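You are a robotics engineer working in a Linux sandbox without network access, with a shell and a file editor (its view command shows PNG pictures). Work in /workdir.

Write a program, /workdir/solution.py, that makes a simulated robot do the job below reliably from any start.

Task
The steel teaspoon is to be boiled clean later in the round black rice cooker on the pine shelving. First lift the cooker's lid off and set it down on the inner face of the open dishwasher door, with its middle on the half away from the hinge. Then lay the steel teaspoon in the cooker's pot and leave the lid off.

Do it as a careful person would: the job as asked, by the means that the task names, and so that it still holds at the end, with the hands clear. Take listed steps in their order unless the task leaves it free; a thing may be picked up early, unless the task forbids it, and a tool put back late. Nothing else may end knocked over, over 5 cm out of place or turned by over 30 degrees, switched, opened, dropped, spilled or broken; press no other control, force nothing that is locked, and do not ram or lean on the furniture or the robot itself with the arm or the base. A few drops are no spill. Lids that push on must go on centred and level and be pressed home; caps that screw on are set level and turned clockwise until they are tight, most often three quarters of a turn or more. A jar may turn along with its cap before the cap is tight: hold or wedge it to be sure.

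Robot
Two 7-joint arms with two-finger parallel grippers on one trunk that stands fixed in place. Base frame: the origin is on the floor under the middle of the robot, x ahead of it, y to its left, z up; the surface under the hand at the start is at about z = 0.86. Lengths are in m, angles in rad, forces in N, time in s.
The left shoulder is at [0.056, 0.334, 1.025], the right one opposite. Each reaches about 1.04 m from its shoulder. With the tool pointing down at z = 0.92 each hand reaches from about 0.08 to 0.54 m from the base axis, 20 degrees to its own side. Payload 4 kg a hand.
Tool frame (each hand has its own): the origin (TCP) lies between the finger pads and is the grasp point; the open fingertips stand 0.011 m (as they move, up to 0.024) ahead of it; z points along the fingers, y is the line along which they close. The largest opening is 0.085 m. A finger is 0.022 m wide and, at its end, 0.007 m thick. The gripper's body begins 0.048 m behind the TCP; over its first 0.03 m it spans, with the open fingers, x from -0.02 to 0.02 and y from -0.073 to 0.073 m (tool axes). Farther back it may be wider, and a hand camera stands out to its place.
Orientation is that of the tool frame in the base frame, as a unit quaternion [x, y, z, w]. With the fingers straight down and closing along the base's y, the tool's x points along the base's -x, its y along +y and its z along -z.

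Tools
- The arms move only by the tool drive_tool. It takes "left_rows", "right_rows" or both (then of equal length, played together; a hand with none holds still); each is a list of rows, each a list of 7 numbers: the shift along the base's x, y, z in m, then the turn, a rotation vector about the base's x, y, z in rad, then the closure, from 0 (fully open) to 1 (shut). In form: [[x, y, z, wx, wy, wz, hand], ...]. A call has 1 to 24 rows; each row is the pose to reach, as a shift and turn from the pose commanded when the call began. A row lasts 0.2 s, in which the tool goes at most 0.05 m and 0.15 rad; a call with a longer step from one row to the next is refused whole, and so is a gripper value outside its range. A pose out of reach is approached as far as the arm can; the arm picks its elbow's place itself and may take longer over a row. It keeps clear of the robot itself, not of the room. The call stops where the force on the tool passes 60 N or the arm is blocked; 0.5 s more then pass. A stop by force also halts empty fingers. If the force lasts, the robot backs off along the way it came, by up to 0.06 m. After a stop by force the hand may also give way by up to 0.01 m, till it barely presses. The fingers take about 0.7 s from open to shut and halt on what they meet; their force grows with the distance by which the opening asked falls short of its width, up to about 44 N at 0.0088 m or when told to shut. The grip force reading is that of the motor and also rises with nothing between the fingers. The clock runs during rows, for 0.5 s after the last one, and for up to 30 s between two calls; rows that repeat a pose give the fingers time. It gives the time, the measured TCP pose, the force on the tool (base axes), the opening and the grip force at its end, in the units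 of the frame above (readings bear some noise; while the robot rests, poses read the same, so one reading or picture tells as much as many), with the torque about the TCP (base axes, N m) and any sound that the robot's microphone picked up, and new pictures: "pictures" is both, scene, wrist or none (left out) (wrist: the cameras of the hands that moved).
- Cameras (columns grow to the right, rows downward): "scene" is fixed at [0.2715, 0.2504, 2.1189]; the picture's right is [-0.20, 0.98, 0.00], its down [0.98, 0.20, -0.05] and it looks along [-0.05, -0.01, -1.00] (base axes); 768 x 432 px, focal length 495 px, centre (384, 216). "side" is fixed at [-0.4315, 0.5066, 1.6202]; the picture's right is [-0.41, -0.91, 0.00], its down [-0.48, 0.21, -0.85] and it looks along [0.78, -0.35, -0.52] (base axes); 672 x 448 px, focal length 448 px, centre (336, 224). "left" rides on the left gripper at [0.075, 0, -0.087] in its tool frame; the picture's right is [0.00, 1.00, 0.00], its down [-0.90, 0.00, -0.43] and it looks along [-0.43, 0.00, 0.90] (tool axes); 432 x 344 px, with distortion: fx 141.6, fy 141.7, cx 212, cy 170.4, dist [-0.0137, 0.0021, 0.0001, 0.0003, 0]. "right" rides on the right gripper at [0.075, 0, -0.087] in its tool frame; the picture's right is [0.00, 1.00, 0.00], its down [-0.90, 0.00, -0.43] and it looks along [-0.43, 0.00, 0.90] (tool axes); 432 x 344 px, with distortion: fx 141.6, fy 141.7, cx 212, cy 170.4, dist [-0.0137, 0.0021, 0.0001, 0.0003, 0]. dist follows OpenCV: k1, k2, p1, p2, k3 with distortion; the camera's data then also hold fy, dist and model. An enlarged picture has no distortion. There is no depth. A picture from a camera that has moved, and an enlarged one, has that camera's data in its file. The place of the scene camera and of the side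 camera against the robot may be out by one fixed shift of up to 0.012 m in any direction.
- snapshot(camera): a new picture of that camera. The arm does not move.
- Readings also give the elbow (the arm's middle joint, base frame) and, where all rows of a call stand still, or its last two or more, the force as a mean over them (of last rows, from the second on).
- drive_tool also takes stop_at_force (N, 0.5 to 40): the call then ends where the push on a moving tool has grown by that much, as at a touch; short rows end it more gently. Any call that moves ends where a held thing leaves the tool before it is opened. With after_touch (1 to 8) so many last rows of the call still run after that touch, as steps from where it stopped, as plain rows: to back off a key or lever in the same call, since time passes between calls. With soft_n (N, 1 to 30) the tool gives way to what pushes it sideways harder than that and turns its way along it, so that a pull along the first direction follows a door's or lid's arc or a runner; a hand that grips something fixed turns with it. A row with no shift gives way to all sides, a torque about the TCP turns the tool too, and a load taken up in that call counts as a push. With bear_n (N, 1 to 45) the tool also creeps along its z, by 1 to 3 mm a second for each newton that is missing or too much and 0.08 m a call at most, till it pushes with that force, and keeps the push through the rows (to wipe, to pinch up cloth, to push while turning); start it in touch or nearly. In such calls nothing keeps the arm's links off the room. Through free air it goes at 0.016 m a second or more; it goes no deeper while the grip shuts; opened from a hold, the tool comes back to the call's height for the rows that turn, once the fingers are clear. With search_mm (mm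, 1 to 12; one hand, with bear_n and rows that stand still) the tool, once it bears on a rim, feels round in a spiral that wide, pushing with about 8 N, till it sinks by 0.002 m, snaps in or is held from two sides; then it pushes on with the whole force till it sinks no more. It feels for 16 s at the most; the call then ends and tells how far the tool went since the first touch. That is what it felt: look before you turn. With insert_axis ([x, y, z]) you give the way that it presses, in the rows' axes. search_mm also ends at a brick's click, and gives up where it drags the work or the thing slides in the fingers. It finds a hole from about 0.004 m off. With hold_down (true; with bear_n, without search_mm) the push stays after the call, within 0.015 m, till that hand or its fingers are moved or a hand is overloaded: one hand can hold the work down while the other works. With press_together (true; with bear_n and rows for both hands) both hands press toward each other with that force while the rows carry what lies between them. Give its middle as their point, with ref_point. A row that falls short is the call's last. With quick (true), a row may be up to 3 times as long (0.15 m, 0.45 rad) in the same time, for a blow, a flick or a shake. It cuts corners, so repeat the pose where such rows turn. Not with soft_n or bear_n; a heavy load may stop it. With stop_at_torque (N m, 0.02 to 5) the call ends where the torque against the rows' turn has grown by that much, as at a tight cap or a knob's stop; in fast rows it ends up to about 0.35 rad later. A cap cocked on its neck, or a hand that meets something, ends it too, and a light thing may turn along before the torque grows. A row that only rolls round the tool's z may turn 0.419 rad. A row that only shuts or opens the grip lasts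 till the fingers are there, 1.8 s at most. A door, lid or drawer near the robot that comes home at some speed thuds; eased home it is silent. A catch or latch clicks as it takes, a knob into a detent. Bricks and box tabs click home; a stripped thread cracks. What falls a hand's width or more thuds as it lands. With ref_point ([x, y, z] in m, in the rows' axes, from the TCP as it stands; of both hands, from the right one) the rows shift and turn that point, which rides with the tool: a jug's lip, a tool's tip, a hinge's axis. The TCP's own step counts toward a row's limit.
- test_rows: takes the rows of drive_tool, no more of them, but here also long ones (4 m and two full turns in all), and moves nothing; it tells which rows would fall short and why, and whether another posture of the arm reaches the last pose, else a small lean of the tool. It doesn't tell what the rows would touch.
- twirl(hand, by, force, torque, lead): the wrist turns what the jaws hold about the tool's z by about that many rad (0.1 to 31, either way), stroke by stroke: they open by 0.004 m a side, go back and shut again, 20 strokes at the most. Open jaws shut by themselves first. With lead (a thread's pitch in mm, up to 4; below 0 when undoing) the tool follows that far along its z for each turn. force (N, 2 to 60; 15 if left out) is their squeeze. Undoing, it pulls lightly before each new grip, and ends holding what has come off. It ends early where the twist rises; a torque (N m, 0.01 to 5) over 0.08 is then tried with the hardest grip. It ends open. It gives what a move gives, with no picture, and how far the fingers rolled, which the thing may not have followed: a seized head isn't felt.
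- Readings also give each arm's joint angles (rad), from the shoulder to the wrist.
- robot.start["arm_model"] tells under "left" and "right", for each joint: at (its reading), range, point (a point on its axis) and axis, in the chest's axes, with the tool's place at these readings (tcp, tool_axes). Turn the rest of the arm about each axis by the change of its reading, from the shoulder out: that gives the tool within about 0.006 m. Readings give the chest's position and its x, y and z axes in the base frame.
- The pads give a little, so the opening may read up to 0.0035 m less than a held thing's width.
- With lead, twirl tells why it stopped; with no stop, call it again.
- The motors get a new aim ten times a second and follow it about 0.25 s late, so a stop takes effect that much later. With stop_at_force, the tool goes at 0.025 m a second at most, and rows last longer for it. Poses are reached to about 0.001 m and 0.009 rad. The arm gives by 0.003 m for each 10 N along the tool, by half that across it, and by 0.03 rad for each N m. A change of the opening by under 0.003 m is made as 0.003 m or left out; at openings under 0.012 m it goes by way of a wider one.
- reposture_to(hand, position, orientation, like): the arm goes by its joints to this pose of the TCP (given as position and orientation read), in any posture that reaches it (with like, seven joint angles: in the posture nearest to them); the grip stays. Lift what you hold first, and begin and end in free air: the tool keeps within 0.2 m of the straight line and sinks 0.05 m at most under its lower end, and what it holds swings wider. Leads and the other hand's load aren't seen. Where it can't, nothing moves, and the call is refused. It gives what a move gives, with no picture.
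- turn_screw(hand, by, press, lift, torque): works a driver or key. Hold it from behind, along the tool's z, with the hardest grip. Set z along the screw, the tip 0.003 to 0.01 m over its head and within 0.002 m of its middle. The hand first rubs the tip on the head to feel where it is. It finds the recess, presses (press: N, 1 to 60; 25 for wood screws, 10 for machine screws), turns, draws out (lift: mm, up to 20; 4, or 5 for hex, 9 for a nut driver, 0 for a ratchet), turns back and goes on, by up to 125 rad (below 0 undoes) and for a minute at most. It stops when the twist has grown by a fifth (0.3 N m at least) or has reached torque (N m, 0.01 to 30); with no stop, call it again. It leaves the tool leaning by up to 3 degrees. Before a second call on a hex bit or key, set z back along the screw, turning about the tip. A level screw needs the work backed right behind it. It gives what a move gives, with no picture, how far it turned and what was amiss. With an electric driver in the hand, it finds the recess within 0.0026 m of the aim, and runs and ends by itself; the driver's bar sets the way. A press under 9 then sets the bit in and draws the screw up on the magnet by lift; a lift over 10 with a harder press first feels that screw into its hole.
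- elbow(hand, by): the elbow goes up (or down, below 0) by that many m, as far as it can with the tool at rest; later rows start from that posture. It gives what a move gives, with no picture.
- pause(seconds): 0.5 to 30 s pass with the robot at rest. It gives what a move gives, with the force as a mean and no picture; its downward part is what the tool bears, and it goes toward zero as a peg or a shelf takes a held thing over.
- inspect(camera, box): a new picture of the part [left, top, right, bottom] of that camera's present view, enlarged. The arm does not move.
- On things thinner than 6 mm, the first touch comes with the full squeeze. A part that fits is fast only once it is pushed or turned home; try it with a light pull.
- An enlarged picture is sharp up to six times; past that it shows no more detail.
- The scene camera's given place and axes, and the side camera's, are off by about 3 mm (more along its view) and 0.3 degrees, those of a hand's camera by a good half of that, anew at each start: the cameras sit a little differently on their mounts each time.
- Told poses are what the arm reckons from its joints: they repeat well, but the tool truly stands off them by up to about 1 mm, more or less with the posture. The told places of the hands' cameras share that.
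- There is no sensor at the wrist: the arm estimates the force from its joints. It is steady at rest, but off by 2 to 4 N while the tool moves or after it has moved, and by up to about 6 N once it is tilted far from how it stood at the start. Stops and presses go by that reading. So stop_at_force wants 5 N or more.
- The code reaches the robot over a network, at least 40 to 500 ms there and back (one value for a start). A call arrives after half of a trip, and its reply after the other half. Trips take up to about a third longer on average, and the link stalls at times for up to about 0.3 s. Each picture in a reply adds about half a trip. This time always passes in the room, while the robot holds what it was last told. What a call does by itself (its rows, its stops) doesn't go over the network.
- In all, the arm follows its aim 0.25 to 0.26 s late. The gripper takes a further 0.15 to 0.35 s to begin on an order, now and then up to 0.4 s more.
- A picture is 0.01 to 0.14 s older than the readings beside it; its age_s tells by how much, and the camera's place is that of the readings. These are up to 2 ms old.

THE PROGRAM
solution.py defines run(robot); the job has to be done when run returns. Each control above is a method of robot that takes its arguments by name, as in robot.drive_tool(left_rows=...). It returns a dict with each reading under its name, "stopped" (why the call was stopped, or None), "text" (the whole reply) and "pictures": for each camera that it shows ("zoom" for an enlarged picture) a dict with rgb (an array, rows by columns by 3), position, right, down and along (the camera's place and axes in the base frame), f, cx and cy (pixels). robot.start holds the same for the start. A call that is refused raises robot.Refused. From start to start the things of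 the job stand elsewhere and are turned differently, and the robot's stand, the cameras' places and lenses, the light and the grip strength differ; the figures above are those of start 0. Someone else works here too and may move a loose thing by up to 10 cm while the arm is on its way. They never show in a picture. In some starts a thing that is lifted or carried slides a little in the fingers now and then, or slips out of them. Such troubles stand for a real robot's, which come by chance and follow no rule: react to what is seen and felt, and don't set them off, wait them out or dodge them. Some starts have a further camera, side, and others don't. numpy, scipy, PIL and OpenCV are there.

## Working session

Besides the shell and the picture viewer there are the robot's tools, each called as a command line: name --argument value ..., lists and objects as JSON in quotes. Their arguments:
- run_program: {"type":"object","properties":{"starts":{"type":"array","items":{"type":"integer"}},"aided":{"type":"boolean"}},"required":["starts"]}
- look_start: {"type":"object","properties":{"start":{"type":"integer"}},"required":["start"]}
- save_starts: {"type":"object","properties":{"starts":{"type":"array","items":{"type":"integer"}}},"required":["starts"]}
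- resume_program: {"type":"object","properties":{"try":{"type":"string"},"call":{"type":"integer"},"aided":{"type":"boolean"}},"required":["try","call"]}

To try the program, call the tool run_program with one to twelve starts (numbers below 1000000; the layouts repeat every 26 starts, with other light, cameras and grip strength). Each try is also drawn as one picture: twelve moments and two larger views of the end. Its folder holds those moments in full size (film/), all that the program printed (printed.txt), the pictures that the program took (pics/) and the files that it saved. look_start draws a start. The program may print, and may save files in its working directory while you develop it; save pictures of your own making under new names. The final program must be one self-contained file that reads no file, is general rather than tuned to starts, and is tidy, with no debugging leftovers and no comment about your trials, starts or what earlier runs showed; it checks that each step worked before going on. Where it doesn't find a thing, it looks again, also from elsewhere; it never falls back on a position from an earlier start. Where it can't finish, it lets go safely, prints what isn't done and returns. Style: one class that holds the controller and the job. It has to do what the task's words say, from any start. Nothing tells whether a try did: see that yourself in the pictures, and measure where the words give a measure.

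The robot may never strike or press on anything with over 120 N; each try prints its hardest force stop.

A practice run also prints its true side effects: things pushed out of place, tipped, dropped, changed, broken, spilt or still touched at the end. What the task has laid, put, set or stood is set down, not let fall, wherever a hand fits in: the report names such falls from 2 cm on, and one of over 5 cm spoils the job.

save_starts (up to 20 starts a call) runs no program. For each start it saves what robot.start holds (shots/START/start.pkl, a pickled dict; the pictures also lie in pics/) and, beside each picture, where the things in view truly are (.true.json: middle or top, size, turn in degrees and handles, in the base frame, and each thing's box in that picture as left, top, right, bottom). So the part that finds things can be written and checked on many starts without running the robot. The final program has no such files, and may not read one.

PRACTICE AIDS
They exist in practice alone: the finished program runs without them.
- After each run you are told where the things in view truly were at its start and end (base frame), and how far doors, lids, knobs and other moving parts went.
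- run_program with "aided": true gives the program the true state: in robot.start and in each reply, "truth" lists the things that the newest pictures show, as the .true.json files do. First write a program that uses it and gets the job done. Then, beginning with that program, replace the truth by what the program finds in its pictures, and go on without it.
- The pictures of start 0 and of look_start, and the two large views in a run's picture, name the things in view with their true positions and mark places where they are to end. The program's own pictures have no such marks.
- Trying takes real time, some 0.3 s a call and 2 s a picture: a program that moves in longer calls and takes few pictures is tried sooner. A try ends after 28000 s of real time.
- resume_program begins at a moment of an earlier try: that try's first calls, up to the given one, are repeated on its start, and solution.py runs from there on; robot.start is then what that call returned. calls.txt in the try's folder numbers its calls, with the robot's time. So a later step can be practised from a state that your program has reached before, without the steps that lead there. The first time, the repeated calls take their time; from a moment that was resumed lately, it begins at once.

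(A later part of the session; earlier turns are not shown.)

```bash
cd /workdir && wc -l main.py && sed -n 1,430p main.py
```

```text
841 main.py
"""Set the rice cooker's lid on the open dishwasher door, then lay the teaspoon in the pot.

The left arm does the job and finds things by matching their outlines in its hand camera.
A flat-lying spoon can only be pinched with the very fingertips, so it is first set with its
handle over the edge of the window sill, where the pads can take it with their middles.

A tool pose is [x, y, z, lean_x, lean_y, heading]: the fingers point down with the camera
toward the heading, and are then leant by the rotation vector (lean_x, lean_y, 0).
A thing's place has the same six numbers.
"""
import itertools

import cv2
import numpy as np
from scipy.ndimage import map_coordinates, maximum_filter
from scipy.optimize import minimize
from scipy.spatial.transform import Rotation

# The kitchen's fittings, measured from the floor under the middle of the open door:
# x runs toward the hinge and the shelving, y toward the window.
SHELF_Z, DOOR_Z, SILL_Z, SILL_EDGE = 0.860, 1.009, 1.078, 0.613
FITTINGS = np.array([
    [[0.160, -0.250, 1.396], [0.700, 0.610, 2.000]],       # upper board with its jars
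    [[0.164, -0.250, 0.000], [0.700, 0.610, SHELF_Z]],     # the cooker's board
    [[0.160, 0.557, 0.000], [0.240, 0.610, 2.000]],        # upright of the shelving
    [[0.190, -0.170, 0.860], [0.650, 0.171, 1.355]],       # dishwasher
    [[-0.192, -0.168, 0.950], [0.200, 0.168, 1.016]],      # its door
    [[0.122, 0.655, 0.000], [0.700, 1.200, 2.000]],        # wall beside the window
    [[-1.000, SILL_EDGE, 0.000], [0.144, 1.200, SILL_Z]],  # sill
    [[-1.000, 0.809, 1.095], [0.122, 1.200, 2.000]],       # window
    [[0.057, 0.792, 1.245], [0.079, 0.810, 1.335]],        # its hinge
    [[-0.410, 0.600, 1.078], [-0.140, 0.800, 1.310]],      # potted plant
    [[-0.410, 0.650, 1.310], [-0.170, 0.800, 1.410]],      # its tall sprigs
])
DOOR_RANGE = [[0.05, -0.35], [0.70, 0.30]]                 # where the door is sought (base frame)
LID_SPOT = [-0.052, 0.008]                                 # on the far half, clear of the latch
TURNING_SPOT = [-0.005, 0.680]                             # the roomiest part of the sill

# Areas that are searched, and stations (x, y, z, heading, pitch) to look at them from.
SHELF_AREA = [[0.17, 0.19], [0.58, 0.58]]
DOOR_AREA = [[-0.18, -0.16], [0.18, 0.16]]
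SILL_AREA = [[-0.18, 0.60], [0.11, 0.82]]
SHELF_STATIONS = [(0.15, 0.38, 1.15, 0, 42), (0.22, 0.32, 1.10, 0, 42), (0.27, 0.43, 1.09, 0, 42)]
DOOR_STATIONS = [(-0.03, 0.15, 1.19, -55, 28), (0.02, 0.10, 1.19, -70, 28)]
SILL_STATIONS = [(-0.01, 0.59, 1.20, 65, 25), (-0.02, 0.61, 1.20, 95, 25), (-0.04, 0.64, 1.20, 30, 25)]
LOBBY = (0.07, 0.38, 1.15, 0, 35)                          # free space between the three areas

# The things of the job. Heights on the lid count from its foot, lengths along the spoon
# from the middle of its bowl toward the bowl's tip.
SEAT_Z, KNOB_HEIGHT, KNOB_WIDTH, LID_RADIUS = 0.978, 0.055, 0.043, 0.101
POT_LEVELS, POT_RADII = [0.915, 0.935, 0.985], [0.055, 0.072, 0.083]
HANDLE_SIDE = np.array([[-0.0265, 0.002, 0.0116], [-0.0415, 0.002, 0.0116], [-0.0665, 0.003, 0.0073],
                        [-0.0915, 0.004, 0.0031], [-0.1135, 0.0041, 0.0026]])
NECK, ON_SILL = -0.040, 0.065                              # where it is pinched; what stays on the sill

# The hand: how far the nearly shut fingertips stand ahead of the TCP, and the openings used.
TIP, FULL_GAP, LID_GAP, HANDLE_GAP, PINCH_GAP = 0.024, 0.085, 0.070, 0.038, 0.018
ATTEMPTS, MISHAPS = 14, 3


class LidAndSpoon:
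    def __init__(self, robot):
        self.robot = robot
        self.reading = robot.start
        self.arm = robot.start["arm_model"]["left"]
        self.lens = robot.start["pictures"]["left"]
        self.camera_shift = np.zeros(3)
        self.gap = FULL_GAP
        self.heading = 0.0
        self.trail = []                                    # poses passed since the last station
        self.taken_at = 0                                  # the trail's length at the last grip
        self.misses = 0                                    # approaches that ended with an empty hand
        self.room = None
        self.pot = None
        self.lid_left_shelf = False
        self.spoon_left_sill = False

    # ---------------------------------------------------------------- geometry

    @staticmethod
    def turn_of(place):
        return (Rotation.from_rotvec([place[3], place[4], 0])
                * Rotation.from_rotvec([0, 0, place[5]])).as_matrix()

    @staticmethod
    def place_of(position, turn, near):
        """The six numbers for a position and turn, with the heading within half a turn of near."""
        axis = np.cross([0, 0, 1], turn[:, 2])
        lean = axis / max(np.linalg.norm(axis), 1e-9) * np.arccos(np.clip(turn[2, 2], -1, 1))
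        flat = Rotation.from_rotvec(-lean).apply(turn[:, 0])
        heading = near + np.angle((flat[0] + 1j * flat[1]) * np.exp(-1j * near))
        return np.r_[position, lean[:2], heading]

    @staticmethod
    def attitude(heading, pitch, roll=0):
        """A turn from degrees; a pitch above 0 swings the fingertips toward the heading."""
        return Rotation.from_euler("ZYX", [heading, -pitch, roll], degrees=True).as_matrix()

    def placed(self, place, points):
        return np.asarray(points) @ self.turn_of(place).T + place[:3]

    def tool_axes(self, pose):
        return self.turn_of(pose) * [1, -1, -1]

    def pose_at(self, position, heading, pitch, roll=0):
        return self.place_of(position, self.attitude(heading, pitch, roll), np.radians(heading))

    def room_pose(self, x, y, z, heading, pitch):
        return self.pose_at(self.placed(self.room, [x, y, z]), heading + np.degrees(self.room[5]), pitch)

    def pose_holding(self, held, position, turn, near):
        """The pose that gives a held thing this position and turn."""
        turn = turn @ self.turn_of(held).T
        return self.place_of(position - turn @ held[:3], turn, near)

    def in_room(self, points):
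        return (points - self.room[:3]) @ self.turn_of(self.room)

    def backed(self, pose, back=0.0, up=0.0):
        """The pose drawn back along the fingers and raised."""
        return pose + np.r_[self.turn_of(pose)[:, 2] * back + [0, 0, up], 0, 0, 0]

    def bearing(self, position):
        """The direction from the shoulder to a position, in degrees."""
        shoulder = self.arm["point"][0]
        return np.degrees(np.arctan2(position[1] - shoulder[1], position[0] - shoulder[0]))

    @property
    def pose(self):
        axes = Rotation.from_quat(self.reading["left_orientation"]).as_matrix()
        return self.place_of(self.reading["left_position"], axes * [1, -1, -1], self.heading)

    # ---------------------------------------------------------------- outlines

    @staticmethod
    def line(corners, count):
        """Evenly spaced points along a polyline."""
        corners = np.asarray(corners, float)
        run = np.r_[0, np.cumsum(np.linalg.norm(np.diff(corners, axis=0), axis=1))]
        return np.array([np.interp(np.linspace(0, run[-1], count), run, c) for c in corners.T]).T

    def ring(self, radius, z, middle=(0, 0), half=None, count=61):
        """A circle or, with half sizes, a rectangle with corners of that radius."""
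        inset = np.zeros(2) if half is None else np.array(half) - radius
        angles = (np.arange(97) + 0.5) * np.pi / 48
        spokes = np.c_[np.cos(angles), np.sin(angles)]
        return self.line(np.c_[middle + inset * np.sign(spokes) + radius * spokes, np.full(97, z)], count)

    def door_outline(self):
        rings = [self.ring(0.036, 1.008, (0.000, 0.004), (0.191, 0.166), 121),    # edge
                 self.ring(0.022, 1.015, (0.006, 0.000), (0.160, 0.140), 121),    # seal, outside
                 self.ring(0.013, 1.010, (0.004, 0.003), (0.146, 0.120), 121),    # seal, inside
                 self.ring(0.049, 1.006, (0.047, -0.033), (0.061, 0.061))]        # light panel
        return [ring - np.outer(ring[:, 0], [0, 0, 0.0175]) for ring in rings]

    def lid_outline(self):
        return [self.ring(0.1013, 0.010, count=91), self.ring(0.0216, KNOB_HEIGHT, count=41)]

    def pot_outline(self):
        return [self.ring(0.1015, 0.9845, count=91), self.ring(0.0865, 0.9835, count=91)]

    def spoon_outline(self, grow=0.0):
        """The two halves of the bowl and the two sides of the handle, widened by grow."""
        angles = np.linspace(0, 2.7, 15)
        bowl = np.c_[(0.0225 + grow) * np.cos(angles),
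                     (0.0141 + grow) * np.sin(angles) * (1 - 0.13 * np.cos(angles)), np.full(15, 0.009)]
        handle = self.line([*(HANDLE_SIDE + [0, grow, 0]), [-0.117 - grow, 0, 0.0026]], 25)
        return [part * [1, side, 1] for part in (bowl, handle) for side in (1, -1)]

    def pad_outline(self):
        """The edges of the fully open finger pads, in the tool's axes."""
        inner, outer, tip, root = FULL_GAP / 2, FULL_GAP / 2 + 0.0065, 0.0105, -0.0265
        corners = np.array([[-0.011, inner, -0.01], [-0.011, inner, tip], [0.011, inner, tip],
                            [0.011, outer, tip], [0.011, outer, root], [0.011, inner, root],
                            [0.011, inner, tip]])
        return [self.line(corners * [1, side, 1], 70) for side in (1, -1)]

    # ---------------------------------------------------------------- seeing

    @staticmethod
    def project(view, points):
        """Column and row of base-frame points in a picture."""
        rays = points - view["position"]
        depth = np.maximum(rays @ view["along"], 0.01)
        x, y = rays @ view["right"] / depth, rays @ view["down"] / depth
        k1, k2, p1, p2, k3 = view.get("dist", np.zeros(5))
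        r2 = x * x + y * y
        gain = 1 + r2 * (k1 + r2 * (k2 + r2 * k3))
        u = x * gain + 2 * p1 * x * y + p2 * (r2 + 2 * x * x)
        v = y * gain + 2 * p2 * x * y + p1 * (r2 + 2 * y * y)
        return view["cx"] - 0.5 + view["f"] * u, view["cy"] - 0.5 + view.get("fy", view["f"]) * v

    @staticmethod
    def tone(rgb):
        return cv2.GaussianBlur(np.log(rgb.astype(np.float32) + 20), (0, 0), 1.0)

    def edges(self, rgb):
        """Edges as complex numbers: crispness as size, twice the gradient's direction as angle."""
        tone = self.tone(rgb)
        doubled = ((cv2.Sobel(tone, -1, 1, 0) + 1j * cv2.Sobel(tone, -1, 0, 1)) ** 2).mean(2) / 64
        slope = np.sqrt(np.abs(doubled)).astype(np.float32)
        across = 2 * np.exp(0.5j * np.angle(doubled))
        rows, columns = np.indices(slope.shape)
        flanks = sum(map_coordinates(slope, [rows + k * across.imag, columns + k * across.real],
                                     order=1, mode="nearest") for k in (1, -1)) / 2
        level = 0.15 * slope + 0.4 * maximum_filter(slope, 9) + 0.7 * np.median(slope) + 0.001
        return doubled / (slope ** 2 + 1e-12) * np.clip((slope - flanks) / level, 0, 1.2)

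    def view_from(self, picture):
        axes = self.tool_axes(self.pose)
        return dict(picture, position=picture["position"] + axes @ self.camera_shift,
                    edges=self.edges(picture["rgb"]), tcp=self.pose[:3], axes=axes)

    def look(self, middle=None, radius=None):
        """A picture from the hand camera, enlarged around a level disc if one is given."""
        if middle is None:
            return self.view_from(self.robot.snapshot(camera="left")["pictures"]["left"])
        first = self.robot.start
        carry = Rotation.from_quat(first["left_orientation"]).as_matrix() @ self.tool_axes(self.pose).T
        disc = (self.ring(radius, 0) + middle - self.pose[:3]) @ carry.T + first["left_position"]
        pixels = np.array(self.project(self.lens, disc))
        size = np.array(self.lens["rgb"].shape[1::-1])
        low = np.clip(pixels.min(1), 0, size - 60)
        high = np.clip(pixels.max(1), low + 60, size)
        reply = self.robot.inspect(camera="left", box=[int(v) for v in (*low, *high)])
        return self.view_from(reply["pictures"]["zoom"])

    def agreement(self, view, curve):
        """How well a curve runs along the picture's edges, from about 0 to 1."""
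        u, v = self.project(view, curve)
        seen = map_coordinates(view["edges"], [(v[1:] + v[:-1]) / 2, (u[1:] + u[:-1]) / 2], order=1)
        return -(seen * np.exp(-2j * np.arctan2(np.diff(v), np.diff(u)))).real.mean()

    def match(self, view, outline, place):
        """The geometric mean of the agreements, so that every part of an outline has to show."""
        turn = self.turn_of(place)
        parts = [self.agreement(view, curve @ turn.T + place[:3]) for curve in outline]
        return np.prod(np.maximum(parts, 0.01)) ** (1 / len(parts))

    @staticmethod
    def climb(score, start, steps):
        """The nearest maximum of a score, varying the entries whose step is not zero."""
        basis = np.diag(steps)[np.flatnonzero(steps)]
        simplex = np.vstack([np.zeros(len(basis)), np.eye(len(basis))])
        best = minimize(lambda x: -score(start + x @ basis), simplex[0], method="Nelder-Mead",
                        options=dict(initial_simplex=simplex, xatol=0.03, fatol=0.001))
        return -best.fun, start + best.x @ basis

    def candidates(self, view, outline, z, corners, headings, cell):
        """The likeliest level places of an outline at height z, within the corners' bounds."""
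        low, high = np.min(corners, 0)[:2], np.max(corners, 0)[:2]
        nx, ny = ((high - low) / cell).astype(int) + 1
        pad = int(np.linalg.norm(np.vstack(outline)[:, :2], axis=1).max() / cell) + 2
        x, y = np.meshgrid(low[0] + cell * np.arange(-pad, nx + pad), low[1] + cell * np.arange(-pad, ny + pad))
        scores = np.ones((len(headings), ny, nx), np.float32)
        for curve in outline:
            u, v = self.project(view, np.dstack([x, y, np.full_like(x, z + curve[:, 2].mean())]))
            plan = self.edges(cv2.remap(view["rgb"], np.float32(u), np.float32(v), cv2.INTER_LINEAR))
            real, imag = (cv2.GaussianBlur(np.float32(part), (0, 0), 0.8) for part in (plan.real, plan.imag))
            for score, heading in zip(scores, headings):
                points = (curve[:, 0] + 1j * curve[:, 1]) * np.exp(1j * heading) / cell + pad * (1 + 1j)
                total = np.zeros((ny, nx), np.float32)
                for point, angle in zip((points[1:] + points[:-1]) / 2, 2 * np.angle(np.diff(points))):
                    i, j = round(point.imag), round(point.real)
                    total -= cv2.addWeighted(real[i:i + ny, j:j + nx], np.cos(angle),
                                             imag[i:i + ny, j:j + nx], np.sin(angle), 0)
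                score *= np.maximum(total / len(points), 0.01)
        best = scores.max(0)
        rows, columns = np.nonzero(best == maximum_filter(best, 5))
        order = np.argsort(-best[rows, columns])[:300]
        return [np.array([low[0] + cell * j, low[1] + cell * i, z, 0, 0, headings[scores[:, i, j].argmax()]])
                for i, j in zip(rows[order], columns[order])]

    def locate(self, view, outline, z, corners, headings=(0.0,), cell=0.0015, weight=lambda place: 1):
        """The match and place of an outline that lies level at height z."""
        def score(place):
            return self.match(view, outline, place) * weight(place)

        swing = np.radians([0, 0, 0, 0, 0, len(headings) > 1])
        starts = sorted(self.candidates(view, outline, z, corners, headings, cell), key=score)[-6:]
        starts = [max((start + k * swing for k in range(-8, 9)), key=score) for start in starts]
        return max((self.climb(score, start, swing + [cell, cell, 0, 0, 0, 0]) for start in starts),
                   key=lambda fit: fit[0])

    def locate_spoon(self, view, z, corners, cell, headings=np.radians(np.arange(0, 360, 2.5))):
        """As locate, for the spoon: its steel also has to show more fine detail than its surroundings."""
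        tone = self.tone(view["rgb"])
        detail = np.abs(tone - cv2.GaussianBlur(tone, (0, 0), 1.5)).mean(2)
        detail = np.log(cv2.GaussianBlur(detail, (0, 0), 1.0) + 0.0005)
        bands = [[np.vstack(part) for part in zip(*map(self.spoon_outline, grows))]
                 for grows in ((0, -0.0012), (0.0035, 0.005, 0.007))]

        def glitter(place):
            turn = self.turn_of(place)
            inside, outside = np.array([
                [map_coordinates(detail, self.project(view, part @ turn.T + place[:3])[::-1],
                                 order=1, mode="nearest").mean() for part in band] for band in bands])
            return np.prod(1 + np.exp(outside - inside)) ** -0.5

        return self.locate(view, self.spoon_outline(), z, corners, headings, cell, glitter)

    def calibrate_camera(self, views):
        """Find how the camera sits on its mount from where it shows the finger pads."""
        pads = self.pad_outline()

        def score(shift):
            return np.mean([self.agreement(view, (pad - shift) @ view["axes"].T + view["tcp"])
                            for view in views for pad in pads])

        grid = np.array(list(itertools.product(np.arange(-3, 4) * 0.0015, repeat=3)))
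        starts = sorted(grid, key=score)[-4:]
        fit, shift = max((self.climb(score, start, [0.0007] * 3) for start in starts), key=lambda f: f[0])
        if fit > 0.25:
            self.camera_shift = self.camera_shift + shift
            for view in views:
                view["position"] = view["position"] + view["axes"] @ shift

    # ---------------------------------------------------------------- arm and clearance

    def chain(self, joints):
        """The TCP, the tool's axes, and each joint's point and axis, at these joint angles."""
        turn, shift = np.array(self.reading["chest axes"]).T, np.array(self.reading["chest position"])
        points, axes = [], []
        for angle, at, point, axis in zip(joints, self.arm["at"], self.arm["point"], self.arm["axis"]):
            points.append(turn @ point + shift)
            axes.append(turn @ axis)
            turn = turn @ cv2.Rodrigues(np.multiply(axis, angle - at))[0]
            shift = points[-1] - turn @ point
        return (turn @ self.arm["tcp"] + shift, turn @ np.transpose(self.arm["tool_axes"]),
                np.array(points), np.array(axes))

    def solve(self, pose, joints):
        """Joint angles near the given ones that reach a pose well inside their ranges, or None."""
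        low, high = (np.array(self.arm["range"]) + [0.05, -0.05]).T
        low[3] = 0.3                                     # the elbow stays a little bent
        wanted = self.tool_axes(pose)
        for _ in range(15):
            tcp, tool, points, axes = self.chain(joints)
            error = np.r_[pose[:3] - tcp, 0.15 * np.cross(tool.T, wanted.T).sum(0)]
            if np.linalg.norm(error) < 0.0005:
                return joints
            jacobian = np.vstack([np.cross(axes, tcp - points).T, 0.3 * axes.T])
            change = jacobian.T @ np.linalg.solve(jacobian @ jacobian.T + 1e-4 * np.eye(6), error)
            joints = np.clip(joints + change, low, high)
        return None

    @staticmethod
    def hand_balls(gap):
        """Balls [x, y, z, radius] that cover the hand and wrist but the pads; z runs up the arm."""
        balls = [[0, 0, z, 0.041] for z in (0.125, 0.16, 0.195, 0.23, 0.265)]
        balls += [[0, 0, 0.31, 0.06], [-0.036, 0, 0.09, 0.02], [-0.036, 0, 0.11, 0.02]]
        for side in (1, -1):
            balls += [[0, side * 0.02, 0.08, 0.028], [0.078, side * 0.008, 0.098, 0.02],
                      [0.064, side * 0.032, 0.15, 0.017]]
            for x in (0.01, -0.01):
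                balls += [[x, side * (0.021 + 0.5 * gap), 0.027, 0.01],
                          [x, side * (0.037 + 0.3 * gap), 0.048, 0.01],
                          [x, side * (0.052 + 0.15 * gap), 0.069, 0.01]]
        return np.array(balls)

    def clearance(self, points, radii):
        """The least distance of balls from the fittings, and from the cooker once it is known."""
        local = self.in_room(points)[:, None]
        beyond = np.maximum(FITTINGS[:, 0] - local, local - FITTINGS[:, 1])
        distance = (np.linalg.norm(np.maximum(beyond, 0), axis=2) + np.minimum(beyond.max(2), 0)).min(1)
        if self.pot is not None:
            out, z = np.linalg.norm(points[:, :2] - self.pot[:2], axis=1), points[:, 2]
            aside = np.maximum(out - LID_RADIUS, np.interp(z, POT_LEVELS, POT_RADII) - out)
            distance = np.minimum(distance, np.hypot(np.maximum(aside, 0), np.maximum(z - POT_LEVELS[-1], 0)))
        return (distance - radii).min()

    def hand_clearance(self, pose, gap):
        balls = self.hand_balls(gap)
        return self.clearance(self.placed(pose, balls[:, :3]), balls[:, 3])

    @staticmethod
    def steps_through(start, poses, step):
        path = []
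        for pose in poses:
            change = pose - start
            count = int(max(np.linalg.norm(change[:3]) / step, np.linalg.norm(change[3:]) / 0.11)) + 1
            path += [start + change * k / count for k in range(1, count + 1)]
            start = pose
        return path

    def path_clearance(self, poses, gap):
        """The least clearance of arm and hand on the way through poses; -1 if out of reach."""
        joints, least = np.array(self.reading["left_joint angles"]), np.inf
        for pose in self.steps_through(self.pose, poses, 0.025):
            joints = self.solve(pose, joints)
            if joints is None:
                return -1.0
            shoulder, elbow, wrist = self.chain(joints)[2][[1, 3, 5]]
            least = min(least, self.hand_clearance(pose, gap), self.clearance(elbow[None], 0.07),
                        self.clearance(self.line([shoulder, elbow, wrist], 24), 0.048))
        return least

    def best_path(self, options, gap):
        """Of (cost, poses) options, the cheapest in reach, where a lack of room adds to the cost."""
        def squeeze(clearance):
            return (max(0.0, 0.022 - clearance) / 0.007) ** 2 if clearance > 0.005 else np.inf

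        rough = [cost + squeeze(self.hand_clearance(poses[-1], gap)) for cost, poses in options]
        best_cost, best = np.inf, None
        for index in np.argsort(rough)[:250]:
            if rough[index] >= best_cost - 0.2:
                break
            cost, poses = options[index]
            cost += squeeze(self.path_clearance(poses, gap))
            if cost < best_cost:
                best_cost, best = cost, poses
        if best is None:
            raise RuntimeError("the hand has no room to get there")
        return best

    # ---------------------------------------------------------------- moving

    def drive(self, rows, **options):
        """Play rows with the present opening; False if the call was stopped."""
        rows = [[*map(float, row), float(1 - self.gap / FULL_GAP)] for row in rows]
        self.reading = self.robot.drive_tool(left_rows=rows, **options)
        return not self.reading["stopped"]

    def travel(self, *poses, step=0.035, **options):
        """Go through the poses; False if the tool was stopped on the way."""
        path = self.steps_through(self.pose, poses, step)
        for first in range(0, len(path), 24):
            here, part = self.pose, path[first:first + 24]
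            back = self.turn_of(here).T
            self.heading = (here[5] + part[-1][5]) / 2
```

```bash
cd /workdir && sed -n 430,900p main.py
```

```text
            self.heading = (here[5] + part[-1][5]) / 2
            rows = [np.r_[pose[:3] - here[:3], Rotation.from_matrix(self.turn_of(pose) @ back).as_rotvec()]
                    for pose in part]
            ran = self.drive(rows, **options)
            offsets = np.linalg.norm((part - self.pose) * [1, 1, 1, 0.1, 0.1, 0.1], axis=1)
            self.trail += part[:offsets.argmin() + 1]
            if not ran:
                return False
            if offsets[-1] > 0.012:
                raise RuntimeError("the arm fell short of a pose")
        return True

    def go(self, *poses, gap=None):
        """Move the empty hand through free air."""
        self.gap = self.gap if gap is None else gap
        if not self.travel(*poses):
            raise RuntimeError("the arm was stopped on its way")

    def stand_upright(self, pose):
        """Bring the arm to a pose in front of the shoulder, with its elbow up and no joint wound round."""
        self.reading = self.robot.reposture_to(
            hand="left", position=pose[:3].tolist(), like=[0, -0.5, 0, 1.7, 0, 1.4, 0],
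            orientation=Rotation.from_matrix(self.tool_axes(pose)).as_quat().tolist())
        self.heading, self.trail = 0.0, [pose]

    def go_to_lobby(self):
        lobby = self.room_pose(*LOBBY)
        self.go(lobby, gap=FULL_GAP)
        if np.abs(self.reading["left_joint angles"][::2]).max() > 0.3:
            self.stand_upright(lobby)
        self.trail = [lobby]

    def go_to(self, station):
        """Move the empty hand to a station, by way of the lobby if that is far."""
        pose = self.room_pose(*station)
        if np.linalg.norm((pose - self.pose)[:3]) > 0.2:
            self.go_to_lobby()
        self.go(pose, gap=FULL_GAP)
        self.trail = [pose]

    def touch_down(self, pose, beyond=0.0):
        """Creep to a pose, and lower by beyond, till something is met; False if that was well short of it."""
        for _ in range(2):
            way = self.steps_through(self.pose, [self.backed(pose, up=-beyond)], 0.001)
            self.travel(*way[-7 - round(beyond / 0.001):], step=0.003, stop_at_force=6)
            if self.pose[2] < pose[2] + 0.008:
                return True
        return False

    def set_gap(self, gap):
        self.gap = gap
        self.drive(np.zeros((2, 6)))

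    def shut(self):
        """Grip, and give the width of what is held."""
        self.set_gap(0)
        self.taken_at = len(self.trail)
        return self.reading["left_finger_gap"]

    def holds(self):
        return self.gap == 0 and self.reading["left_finger_gap"] > 0.0008

    def carry(self, *poses, step=0.025):
        """Move with a thing in the hand; False if it has slipped out."""
        if not self.travel(*poses, step=step):
            self.set_gap(0)
            if self.holds():
                raise RuntimeError("the arm was stopped with its load")
        return self.holds()

    def withdraw(self):
        """Go back along the trail to the last station, leaving a held thing where it was taken."""
        way = list(self.trail)
        if self.holds():
            way, carried = way[:self.taken_at], way[self.taken_at:]
            self.travel(*[pose for pose in carried[::-1] if np.linalg.norm((pose - way[-1])[:3]) > 0.02])
            self.touch_down(way[-1], 0.005)
            self.set_gap(min(self.reading["left_finger_gap"] + 0.02, FULL_GAP))
        self.go(*way[::-1])

    # ---------------------------------------------------------------- the kitchen

    def find_door(self):
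        """Place the fittings by the open door: roughly from afar, then from beside it."""
        outline, headings = self.door_outline(), np.radians(np.arange(-20, 21))
        views = [self.view_from(self.lens)]
        self.stand_upright(self.pose_at([0.28, 0.33, 1.24], 0, 30))
        for retry in (self.pose_at([0.28, 0.24, 1.24], -25, 28), self.pose_at([0.26, 0.15, 1.24], -50, 25), None):
            views.append(self.look())
            fit, self.room = self.locate(views[-1], outline, 0, DOOR_RANGE, headings, 0.003)
            if fit > 0.25:
                break
            if retry is None:
                raise RuntimeError("the open dishwasher door was not found")
            self.go(retry)
        self.go(self.room_pose(0.0, 0.21, 1.2, -45, 28))
        views.append(self.look())
        self.calibrate_camera(views)
        fit, room = self.locate(views[-1], outline, 0, [self.room - 0.02, self.room + 0.02], headings, 0.002)
        if fit > 0.25:
            self.room = room

    def align_with_sill(self, view):
        """Shift the fittings so that the sill's edge lies where a picture shows it."""
        edge = [self.line([[-0.1, SILL_EDGE, SILL_Z], [0.12, SILL_EDGE, SILL_Z]], 80)]
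        rooms = [np.r_[self.placed(self.room, [0, y, 0]), self.room[3:]] for y in np.arange(-0.008, 0.008, 0.0003)]
        fits = [self.match(view, edge, room) for room in rooms]
        if max(fits) > 0.5:
            self.room = rooms[np.argmax(fits)]

    def survey(self, stations, area, z, radius):
        """A picture of a level area from one station after another, each with the area's corners."""
        corners = self.placed(self.room, [[x, y, z] for x, y in itertools.product(*zip(*area))])
        for station in np.roll(stations, -self.misses, axis=0):
            self.go_to(station)
            yield self.look(corners.mean(0), radius), corners

    # ---------------------------------------------------------------- the lid

    def find_lid(self):
        """The place of the lid's rim, on the cooker or on the door; the nearer is searched first."""
        searches = [(SHELF_STATIONS, SHELF_AREA, SEAT_Z), (DOOR_STATIONS, DOOR_AREA, DOOR_Z)]
        for stations, area, z in searches[::-1] if self.lid_left_shelf else searches:
            for view, corners in self.survey(stations, area, z, 0.23):
                fit, lid = self.locate(view, self.lid_outline()[:1], z, corners)
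                if fit > 0.25:
                    return lid
        raise RuntimeError("the lid was not found")

    def knob_from_close(self, lid):
        """The middle of the knob's top as seen from over the lid, which may lie askew; or None."""
        rim, knob = self.lid_outline()
        view = self.look(lid[:3] + [0, 0, 0.02], 0.115)
        _, by_rim = self.locate(view, [rim], lid[2], [lid - 0.04, lid + 0.04], cell=0.001)
        _, by_knob = self.locate(view, [knob], lid[2], [by_rim - 0.012, by_rim + 0.012], cell=0.0006)
        x, y = (by_knob - by_rim)[:2] / KNOB_HEIGHT
        fit, lid = self.climb(lambda place: self.match(view, [rim, knob], place),
                              by_rim + [0, 0, 0, -y, x, 0], [0.001, 0.001, 0.002, 0.02, 0.02, 0])
        return self.placed(lid, [0, 0, KNOB_HEIGHT]) if fit > 0.14 else None

    def grip_lid(self, lid):
        """Take the lid by its knob, with the hand leaning back to fit under the upper board."""
        aim, options = self.placed(lid, [0, 0, KNOB_HEIGHT]), []
        for pitch, swing in itertools.product((34, 38, 42, 46, 50), (0, -12, 12)):
            grip = self.pose_at(aim, self.bearing(aim) + swing, pitch)
            options.append((((pitch - 38) / 12) ** 2 + (swing / 15) ** 2, [self.backed(grip, 0.075), grip]))
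        hover, grip = self.best_path(options, LID_GAP)
        self.go(hover, gap=LID_GAP)
        knob = self.knob_from_close(lid)
        if knob is None or np.linalg.norm(knob - aim) > 0.025:
            return False
        grip[:3] = knob - 0.005 * np.array([np.cos(grip[5]), np.sin(grip[5]), 0])
        self.go(self.backed(grip, 0.04))
        if self.touch_down(grip) and abs(self.shut() - KNOB_WIDTH) < 0.004:
            return True
        self.release_lid()
        return False

    def release_lid(self):
        self.set_gap(LID_GAP)
        self.go(self.backed(self.pose, 0.06, 0.01))

    def carry_lid(self):
        """Lift the lid, take it round the dishwasher's corner and lower it till the door bears it."""
        start = self.pose
        x, y, _ = self.in_room(start[:3])
        way = [(*LID_SPOT, 1.1), (*LID_SPOT, DOOR_Z + KNOB_HEIGHT + 0.003)]
        if y > DOOR_AREA[1][1] + 0.05:
            way = [(x - 0.02, np.clip(y, 0.32, 0.42), 1.08), (0.14, 0.33, 1.11), (0.06, 0.22, 1.11), *way]
        pitch = np.degrees(np.linalg.norm(start[3:5]))
        *poses, rest = (self.pose_at(point, self.bearing(point), pitch) for point in self.placed(self.room, way))
        if self.carry(self.backed(start, up=0.025), step=0.008) and self.carry(*poses):
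            self.touch_down(rest, 0.02)
        self.lid_left_shelf = self.in_room(self.pose[:3])[0] < SHELF_AREA[0][0]
        self.release_lid()

    def lid_step(self):
        """True if the lid is seen in its place on the door; if it isn't there, try to bring it there."""
        lid = self.find_lid()
        x, y, _ = self.in_room(lid[:3])
        if -0.11 < x < -0.035 and abs(y) < 0.07:
            return True
        if self.grip_lid(lid):
            self.carry_lid()
        else:
            self.misses += 1
        return False

    # ---------------------------------------------------------------- the pot

    def find_pot(self):
        for view, corners in self.survey(SHELF_STATIONS, SHELF_AREA, POT_LEVELS[-1], 0.23):
            fit, pot = self.locate(view, self.pot_outline(), 0, corners)
            if fit > 0.22:
                self.pot = pot
                return
        raise RuntimeError("the open cooker was not found")

    def pot_from_close(self):
        """Bring the pot's place up to date from over its rim, and give the picture."""
        view = self.look(self.pot[:3] + [0, 0, POT_LEVELS[-1]], 0.11)
        fit, pot = self.locate(view, self.pot_outline(), 0, [self.pot - 0.11, self.pot + 0.11], cell=0.001)
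        if fit < 0.15 and np.linalg.norm(pot - self.pot) > 0.008:
            self.pot = None
            raise RuntimeError("the cooker was lost from sight")
        self.pot = pot
        return view

    def spoon_in_pot(self):
        for swing in (0, -25, 25):
            self.go(self.backed(self.pose_at(self.pot[:3] + [0, 0, 1.03], self.bearing(self.pot) + swing, 42), 0.075),
                    gap=FULL_GAP)
            view = self.pot_from_close()
            if self.locate_spoon(view, POT_LEVELS[0], [self.pot - 0.065, self.pot + 0.065], 0.0009)[0] > 0.125:
                return True
        return False

    # ---------------------------------------------------------------- the teaspoon

    def find_spoon(self):
        """The spoon's place on the sill or, after a slip, on the cooker's board."""
        sightings = []
        searches = [(SILL_STATIONS, SILL_AREA, SILL_Z, 0.16), (SHELF_STATIONS, SHELF_AREA, SHELF_Z, 0.2)]
        for stations, area, z, radius in searches:
            for view, corners in self.survey(stations, area, z, radius):
                if z == SILL_Z:
                    self.align_with_sill(view)
                sightings.append(self.locate_spoon(view, z, corners, 0.0011))
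                if sightings[-1][0] > 0.15:
                    return sightings[-1][1]
            for (_, one), (_, other) in itertools.combinations(sightings, 2):
                if np.linalg.norm(self.placed(one, HANDLE_SIDE) - self.placed(other, HANDLE_SIDE)) < 0.015:
                    return one
        raise RuntimeError("the teaspoon was not found")

    def spoon_from_close(self, spoon):
        view = self.look(self.placed(spoon, [-0.047, 0, 0]), 0.08)
        fit, spoon = self.locate_spoon(view, spoon[2], [spoon - 0.015, spoon + 0.015], 0.0006,
                                       spoon[5] + np.radians(np.arange(-12, 13)))
        return spoon if fit > 0.1 else None

    def free_handle(self, spoon):
        """Where along the spoon the fingers pass down clear of the sill's edge; None if they can't."""
        _, y, z = self.in_room(spoon[:3])
        square, askew = np.sin(spoon[5] - self.room[5]), abs(np.cos(spoon[5] - self.room[5]))
        if z < SILL_Z - 0.01 or square < 0.9:
            return None
        along = -0.011 - (y - SILL_EDGE + 0.004 + askew * (HANDLE_GAP / 2 + 0.007)) / square
        return along if along > -0.102 else None

    def spoon_grips(self, spoon):
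        """The ways to grip the spoon, with their costs: deep by its free handle, or else by a pinch."""
        heading, near = np.degrees(spoon[5]), np.radians(self.bearing(spoon))
        along = self.free_handle(spoon)
        if along is not None:
            yield -20, self.place_of(self.placed(spoon, [along, 0, 0.002]), self.attitude(heading + 180, 0), 0)
        for along, flip, pitch, roll in itertools.product((NECK, -0.07, -0.1), (180, 0),
                                                          range(-28, 29, 4), range(-32, 33, 4)):
            turn = self.attitude(heading + flip, pitch, roll)
            rise = 0.011 * abs(turn[2, 0]) + (PINCH_GAP / 2 + 0.007) * abs(turn[2, 1])
            handle = self.placed(spoon, [along, 0, 0.008])
            grip = self.place_of(handle + (TIP + (rise - 0.008) / turn[2, 2]) * turn[:, 2], turn, near)
            to_turn = np.degrees(grip[5] - self.room[5]) - (90 - flip)
            liked = NECK if self.misses % 4 < 2 else -0.07
            yield (roll / 8) ** 2 + (pitch / 10) ** 2 + (to_turn / 150) ** 2 + 150 * abs(along - liked), grip

    def stage_for(self, grip):
        """A pose before the sill or the shelving where the hand is free to turn to a grip's heading."""
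        point = [-0.01, 0.58, 1.18] if grip[2] > SILL_Z - 0.05 else [0.07, 0.38, 1.03]
        return np.r_[self.placed(self.room, point), grip[3:5] / 2, grip[5]]

    def grip_spoon(self, spoon):
        """Near the handle with two more looks and grip it; gives the spoon's place in the hand, or None."""
        stage, hover, grip = self.best_path([(cost, [self.stage_for(grip), self.backed(grip, 0.03, 0.03), grip])
                                             for cost, grip in self.spoon_grips(spoon)], PINCH_GAP)
        on_spoon = (grip - spoon)[:3] @ self.turn_of(spoon)
        deep = on_spoon[2] < TIP / 2
        self.go(stage, hover, gap=HANDLE_GAP)
        for gap in (HANDLE_GAP, HANDLE_GAP if deep else PINCH_GAP):
            seen = self.spoon_from_close(spoon)
            if seen is None:
                return None
            if deep:
                on_spoon[0] = self.free_handle(seen) or on_spoon[0]
            grip, spoon = np.r_[self.placed(seen, on_spoon), (grip + seen - spoon)[3:]], seen
            self.go(self.backed(grip, 0.04 if deep else 0.02), gap=gap)
        if not (self.touch_down(grip, 0 if deep else 0.005) and self.shut() < 0.013 and self.holds()):
            return None
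        back = self.turn_of(self.pose).T
        return self.place_of(back @ (spoon - self.pose)[:3], back @ self.turn_of(spoon), 0)

    def release_spoon(self):
        self.set_gap(max(self.gap, PINCH_GAP, self.reading["left_finger_gap"] + 0.01))
        self.go(self.backed(self.pose, up=0.04), self.stage_for(self.pose))

    def shift_to_edge(self, held):
        """Carry the pinched spoon low over the sill and set it down with its handle over the edge.

        Where the hand can't turn it so, or holds it badly, it is set down in the open for a new pinch.
        """
        start, lift = self.pose, 0.01
        lying = self.turn_of(start) @ self.turn_of(held)
        heading, square = np.degrees(np.arctan2(lying[1, 0], lying[0, 0])), np.degrees(self.room[5]) + 90

        def holding(neck, by):
            turn = self.attitude(heading + by, 0)
            bowl = self.placed(self.room, [*neck, SILL_Z + lift]) - NECK * turn[:, 0]
            return self.pose_holding(held, bowl, turn, start[5] + np.radians(by))

        unturned = holding(TURNING_SPOT, 0)
        lifted = self.backed(0.75 * start + 0.25 * unturned, up=0.75 * lift)
        options = [(20 / part, [lifted, lifted + part * (unturned - lifted)]) for part in (1, 0.7, 0.4, 0.1)]
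        if np.linalg.norm(self.placed(held, [NECK, 0, 0]) + [0, 0, TIP]) < 0.04:
            for by in (square - heading) % 360 - np.array([0, 360]):
                turning = [holding(TURNING_SPOT, part) for part in np.linspace(0, by, int(abs(by) / 30) + 2)]
                edge = holding([TURNING_SPOT[0], SILL_EDGE + ON_SILL + NECK], by)
                options.append(((by / 150) ** 2, [lifted, *turning, edge]))
        *way, last = self.best_path(options, PINCH_GAP)
        if self.carry(*way, step=0.015):
            lies_flat = self.reading["left_finger_gap"] > 0.0045
            if not lies_flat and len(way) > 1 or self.carry(last, step=0.015):
                self.touch_down(self.backed(self.pose, up=-lift), 0.003)
        self.release_spoon()

    def laying_paths(self, held):
        """The ways into the pot, with their costs, that end with the spoon's bowl on the bottom."""
        options, bearing = [], self.bearing(self.pot)
        ahead = self.attitude(bearing, 0)[:, 0]
        lean = np.array([ahead[1], -ahead[0]])
        for swing, dip in itertools.product(range(-90, 91, 30), range(0, 33, 4)):
            lying = self.attitude(bearing + swing + np.degrees(held[5]), -dip)
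            bowl = self.pot[:3] + [*(0.04 * lying[:2, 0]), POT_LEVELS[0] + 0.004]
            lay = self.pose_holding(held, bowl, lying, np.radians(bearing))
            if self.placed(lay, [[0.011, 0, -TIP], [-0.011, 0, -TIP]])[:, 2].min() > POT_LEVELS[0] + 0.004:
                brink = np.r_[self.pot[:3] + [0, 0, 1.1] - 0.03 * ahead, 0.87 * lean, lay[5]]
                over = np.r_[lay[:2], 1.06, 0.75 * lean, lay[5]]
                options.append(((dip / 12) ** 2 + (swing / 90) ** 2, [brink, over, lay]))
        return options

    def carry_to_pot(self, held):
        """Take the spoon over the pot, look where that stands now, and lay the spoon on its bottom."""
        start = self.pose
        if not self.carry(self.backed(start, up=0.03), step=0.01):
            self.release_spoon()
            return
        self.spoon_left_sill = True
        outside = self.room_pose(0.05, 0.47, 1.13, 0, 20)
        outside[5] = (outside[5] + start[5]) / 2
        ways = [(cost, [outside, *poses]) for cost, poses in self.laying_paths(held)]
        if self.carry(*self.best_path(ways, 0.01)[:2], step=0.04):
            self.pot_from_close()
            brink, over, lay = self.best_path(self.laying_paths(held), 0.01)
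            if self.carry(over, step=0.015):
                self.touch_down(lay)
                self.set_gap(0.022)
            self.go(over, brink)
        else:
            self.go_to_lobby()

    def spoon_step(self):
        """True if the spoon is seen in the pot; if it isn't there, take it one step nearer."""
        if self.pot is None:
            self.find_pot()
        if self.spoon_left_sill and self.spoon_in_pot():
            return True
        self.spoon_left_sill = False
        self.go_to_lobby()
        spoon = self.find_spoon()
        held = self.grip_spoon(spoon)
        if held is None:
            self.release_spoon()
            self.misses += 1
        elif self.pose[2] < SILL_Z + TIP / 2:
            self.carry_to_pot(held)
        else:
            self.shift_to_edge(held)
        return False

    # ---------------------------------------------------------------- the job

    def persist(self, step):
        """Repeat a step till it sees its part done; after a mishap, back out and begin it anew."""
        self.go_to_lobby()
        mishaps = self.misses = 0
        for _ in range(ATTEMPTS):
            try:
                if step():
                    return
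            except (RuntimeError, self.robot.Refused):
                mishaps += 1
                self.withdraw()
                self.go_to_lobby()
                if mishaps == MISHAPS:
                    raise
        self.go_to_lobby()
        raise RuntimeError("every attempt at it failed")

    def run(self):
        lid, spoon = "the lid is not in its place on the door", "the teaspoon is not in the pot"
        undone = f"{lid} and {spoon}"
        try:
            self.find_door()
            for step, undone in ((self.lid_step, undone), (self.spoon_step, spoon), (self.lid_step, lid)):
                self.persist(step)
            self.go_to_lobby()
            print("Done: the lid is on the dishwasher door and the teaspoon is in the pot.")
        except (RuntimeError, self.robot.Refused) as trouble:
            print(f"Not done: {undone}, because {trouble}.")


def run(robot):
    LidAndSpoon(robot).run()
```

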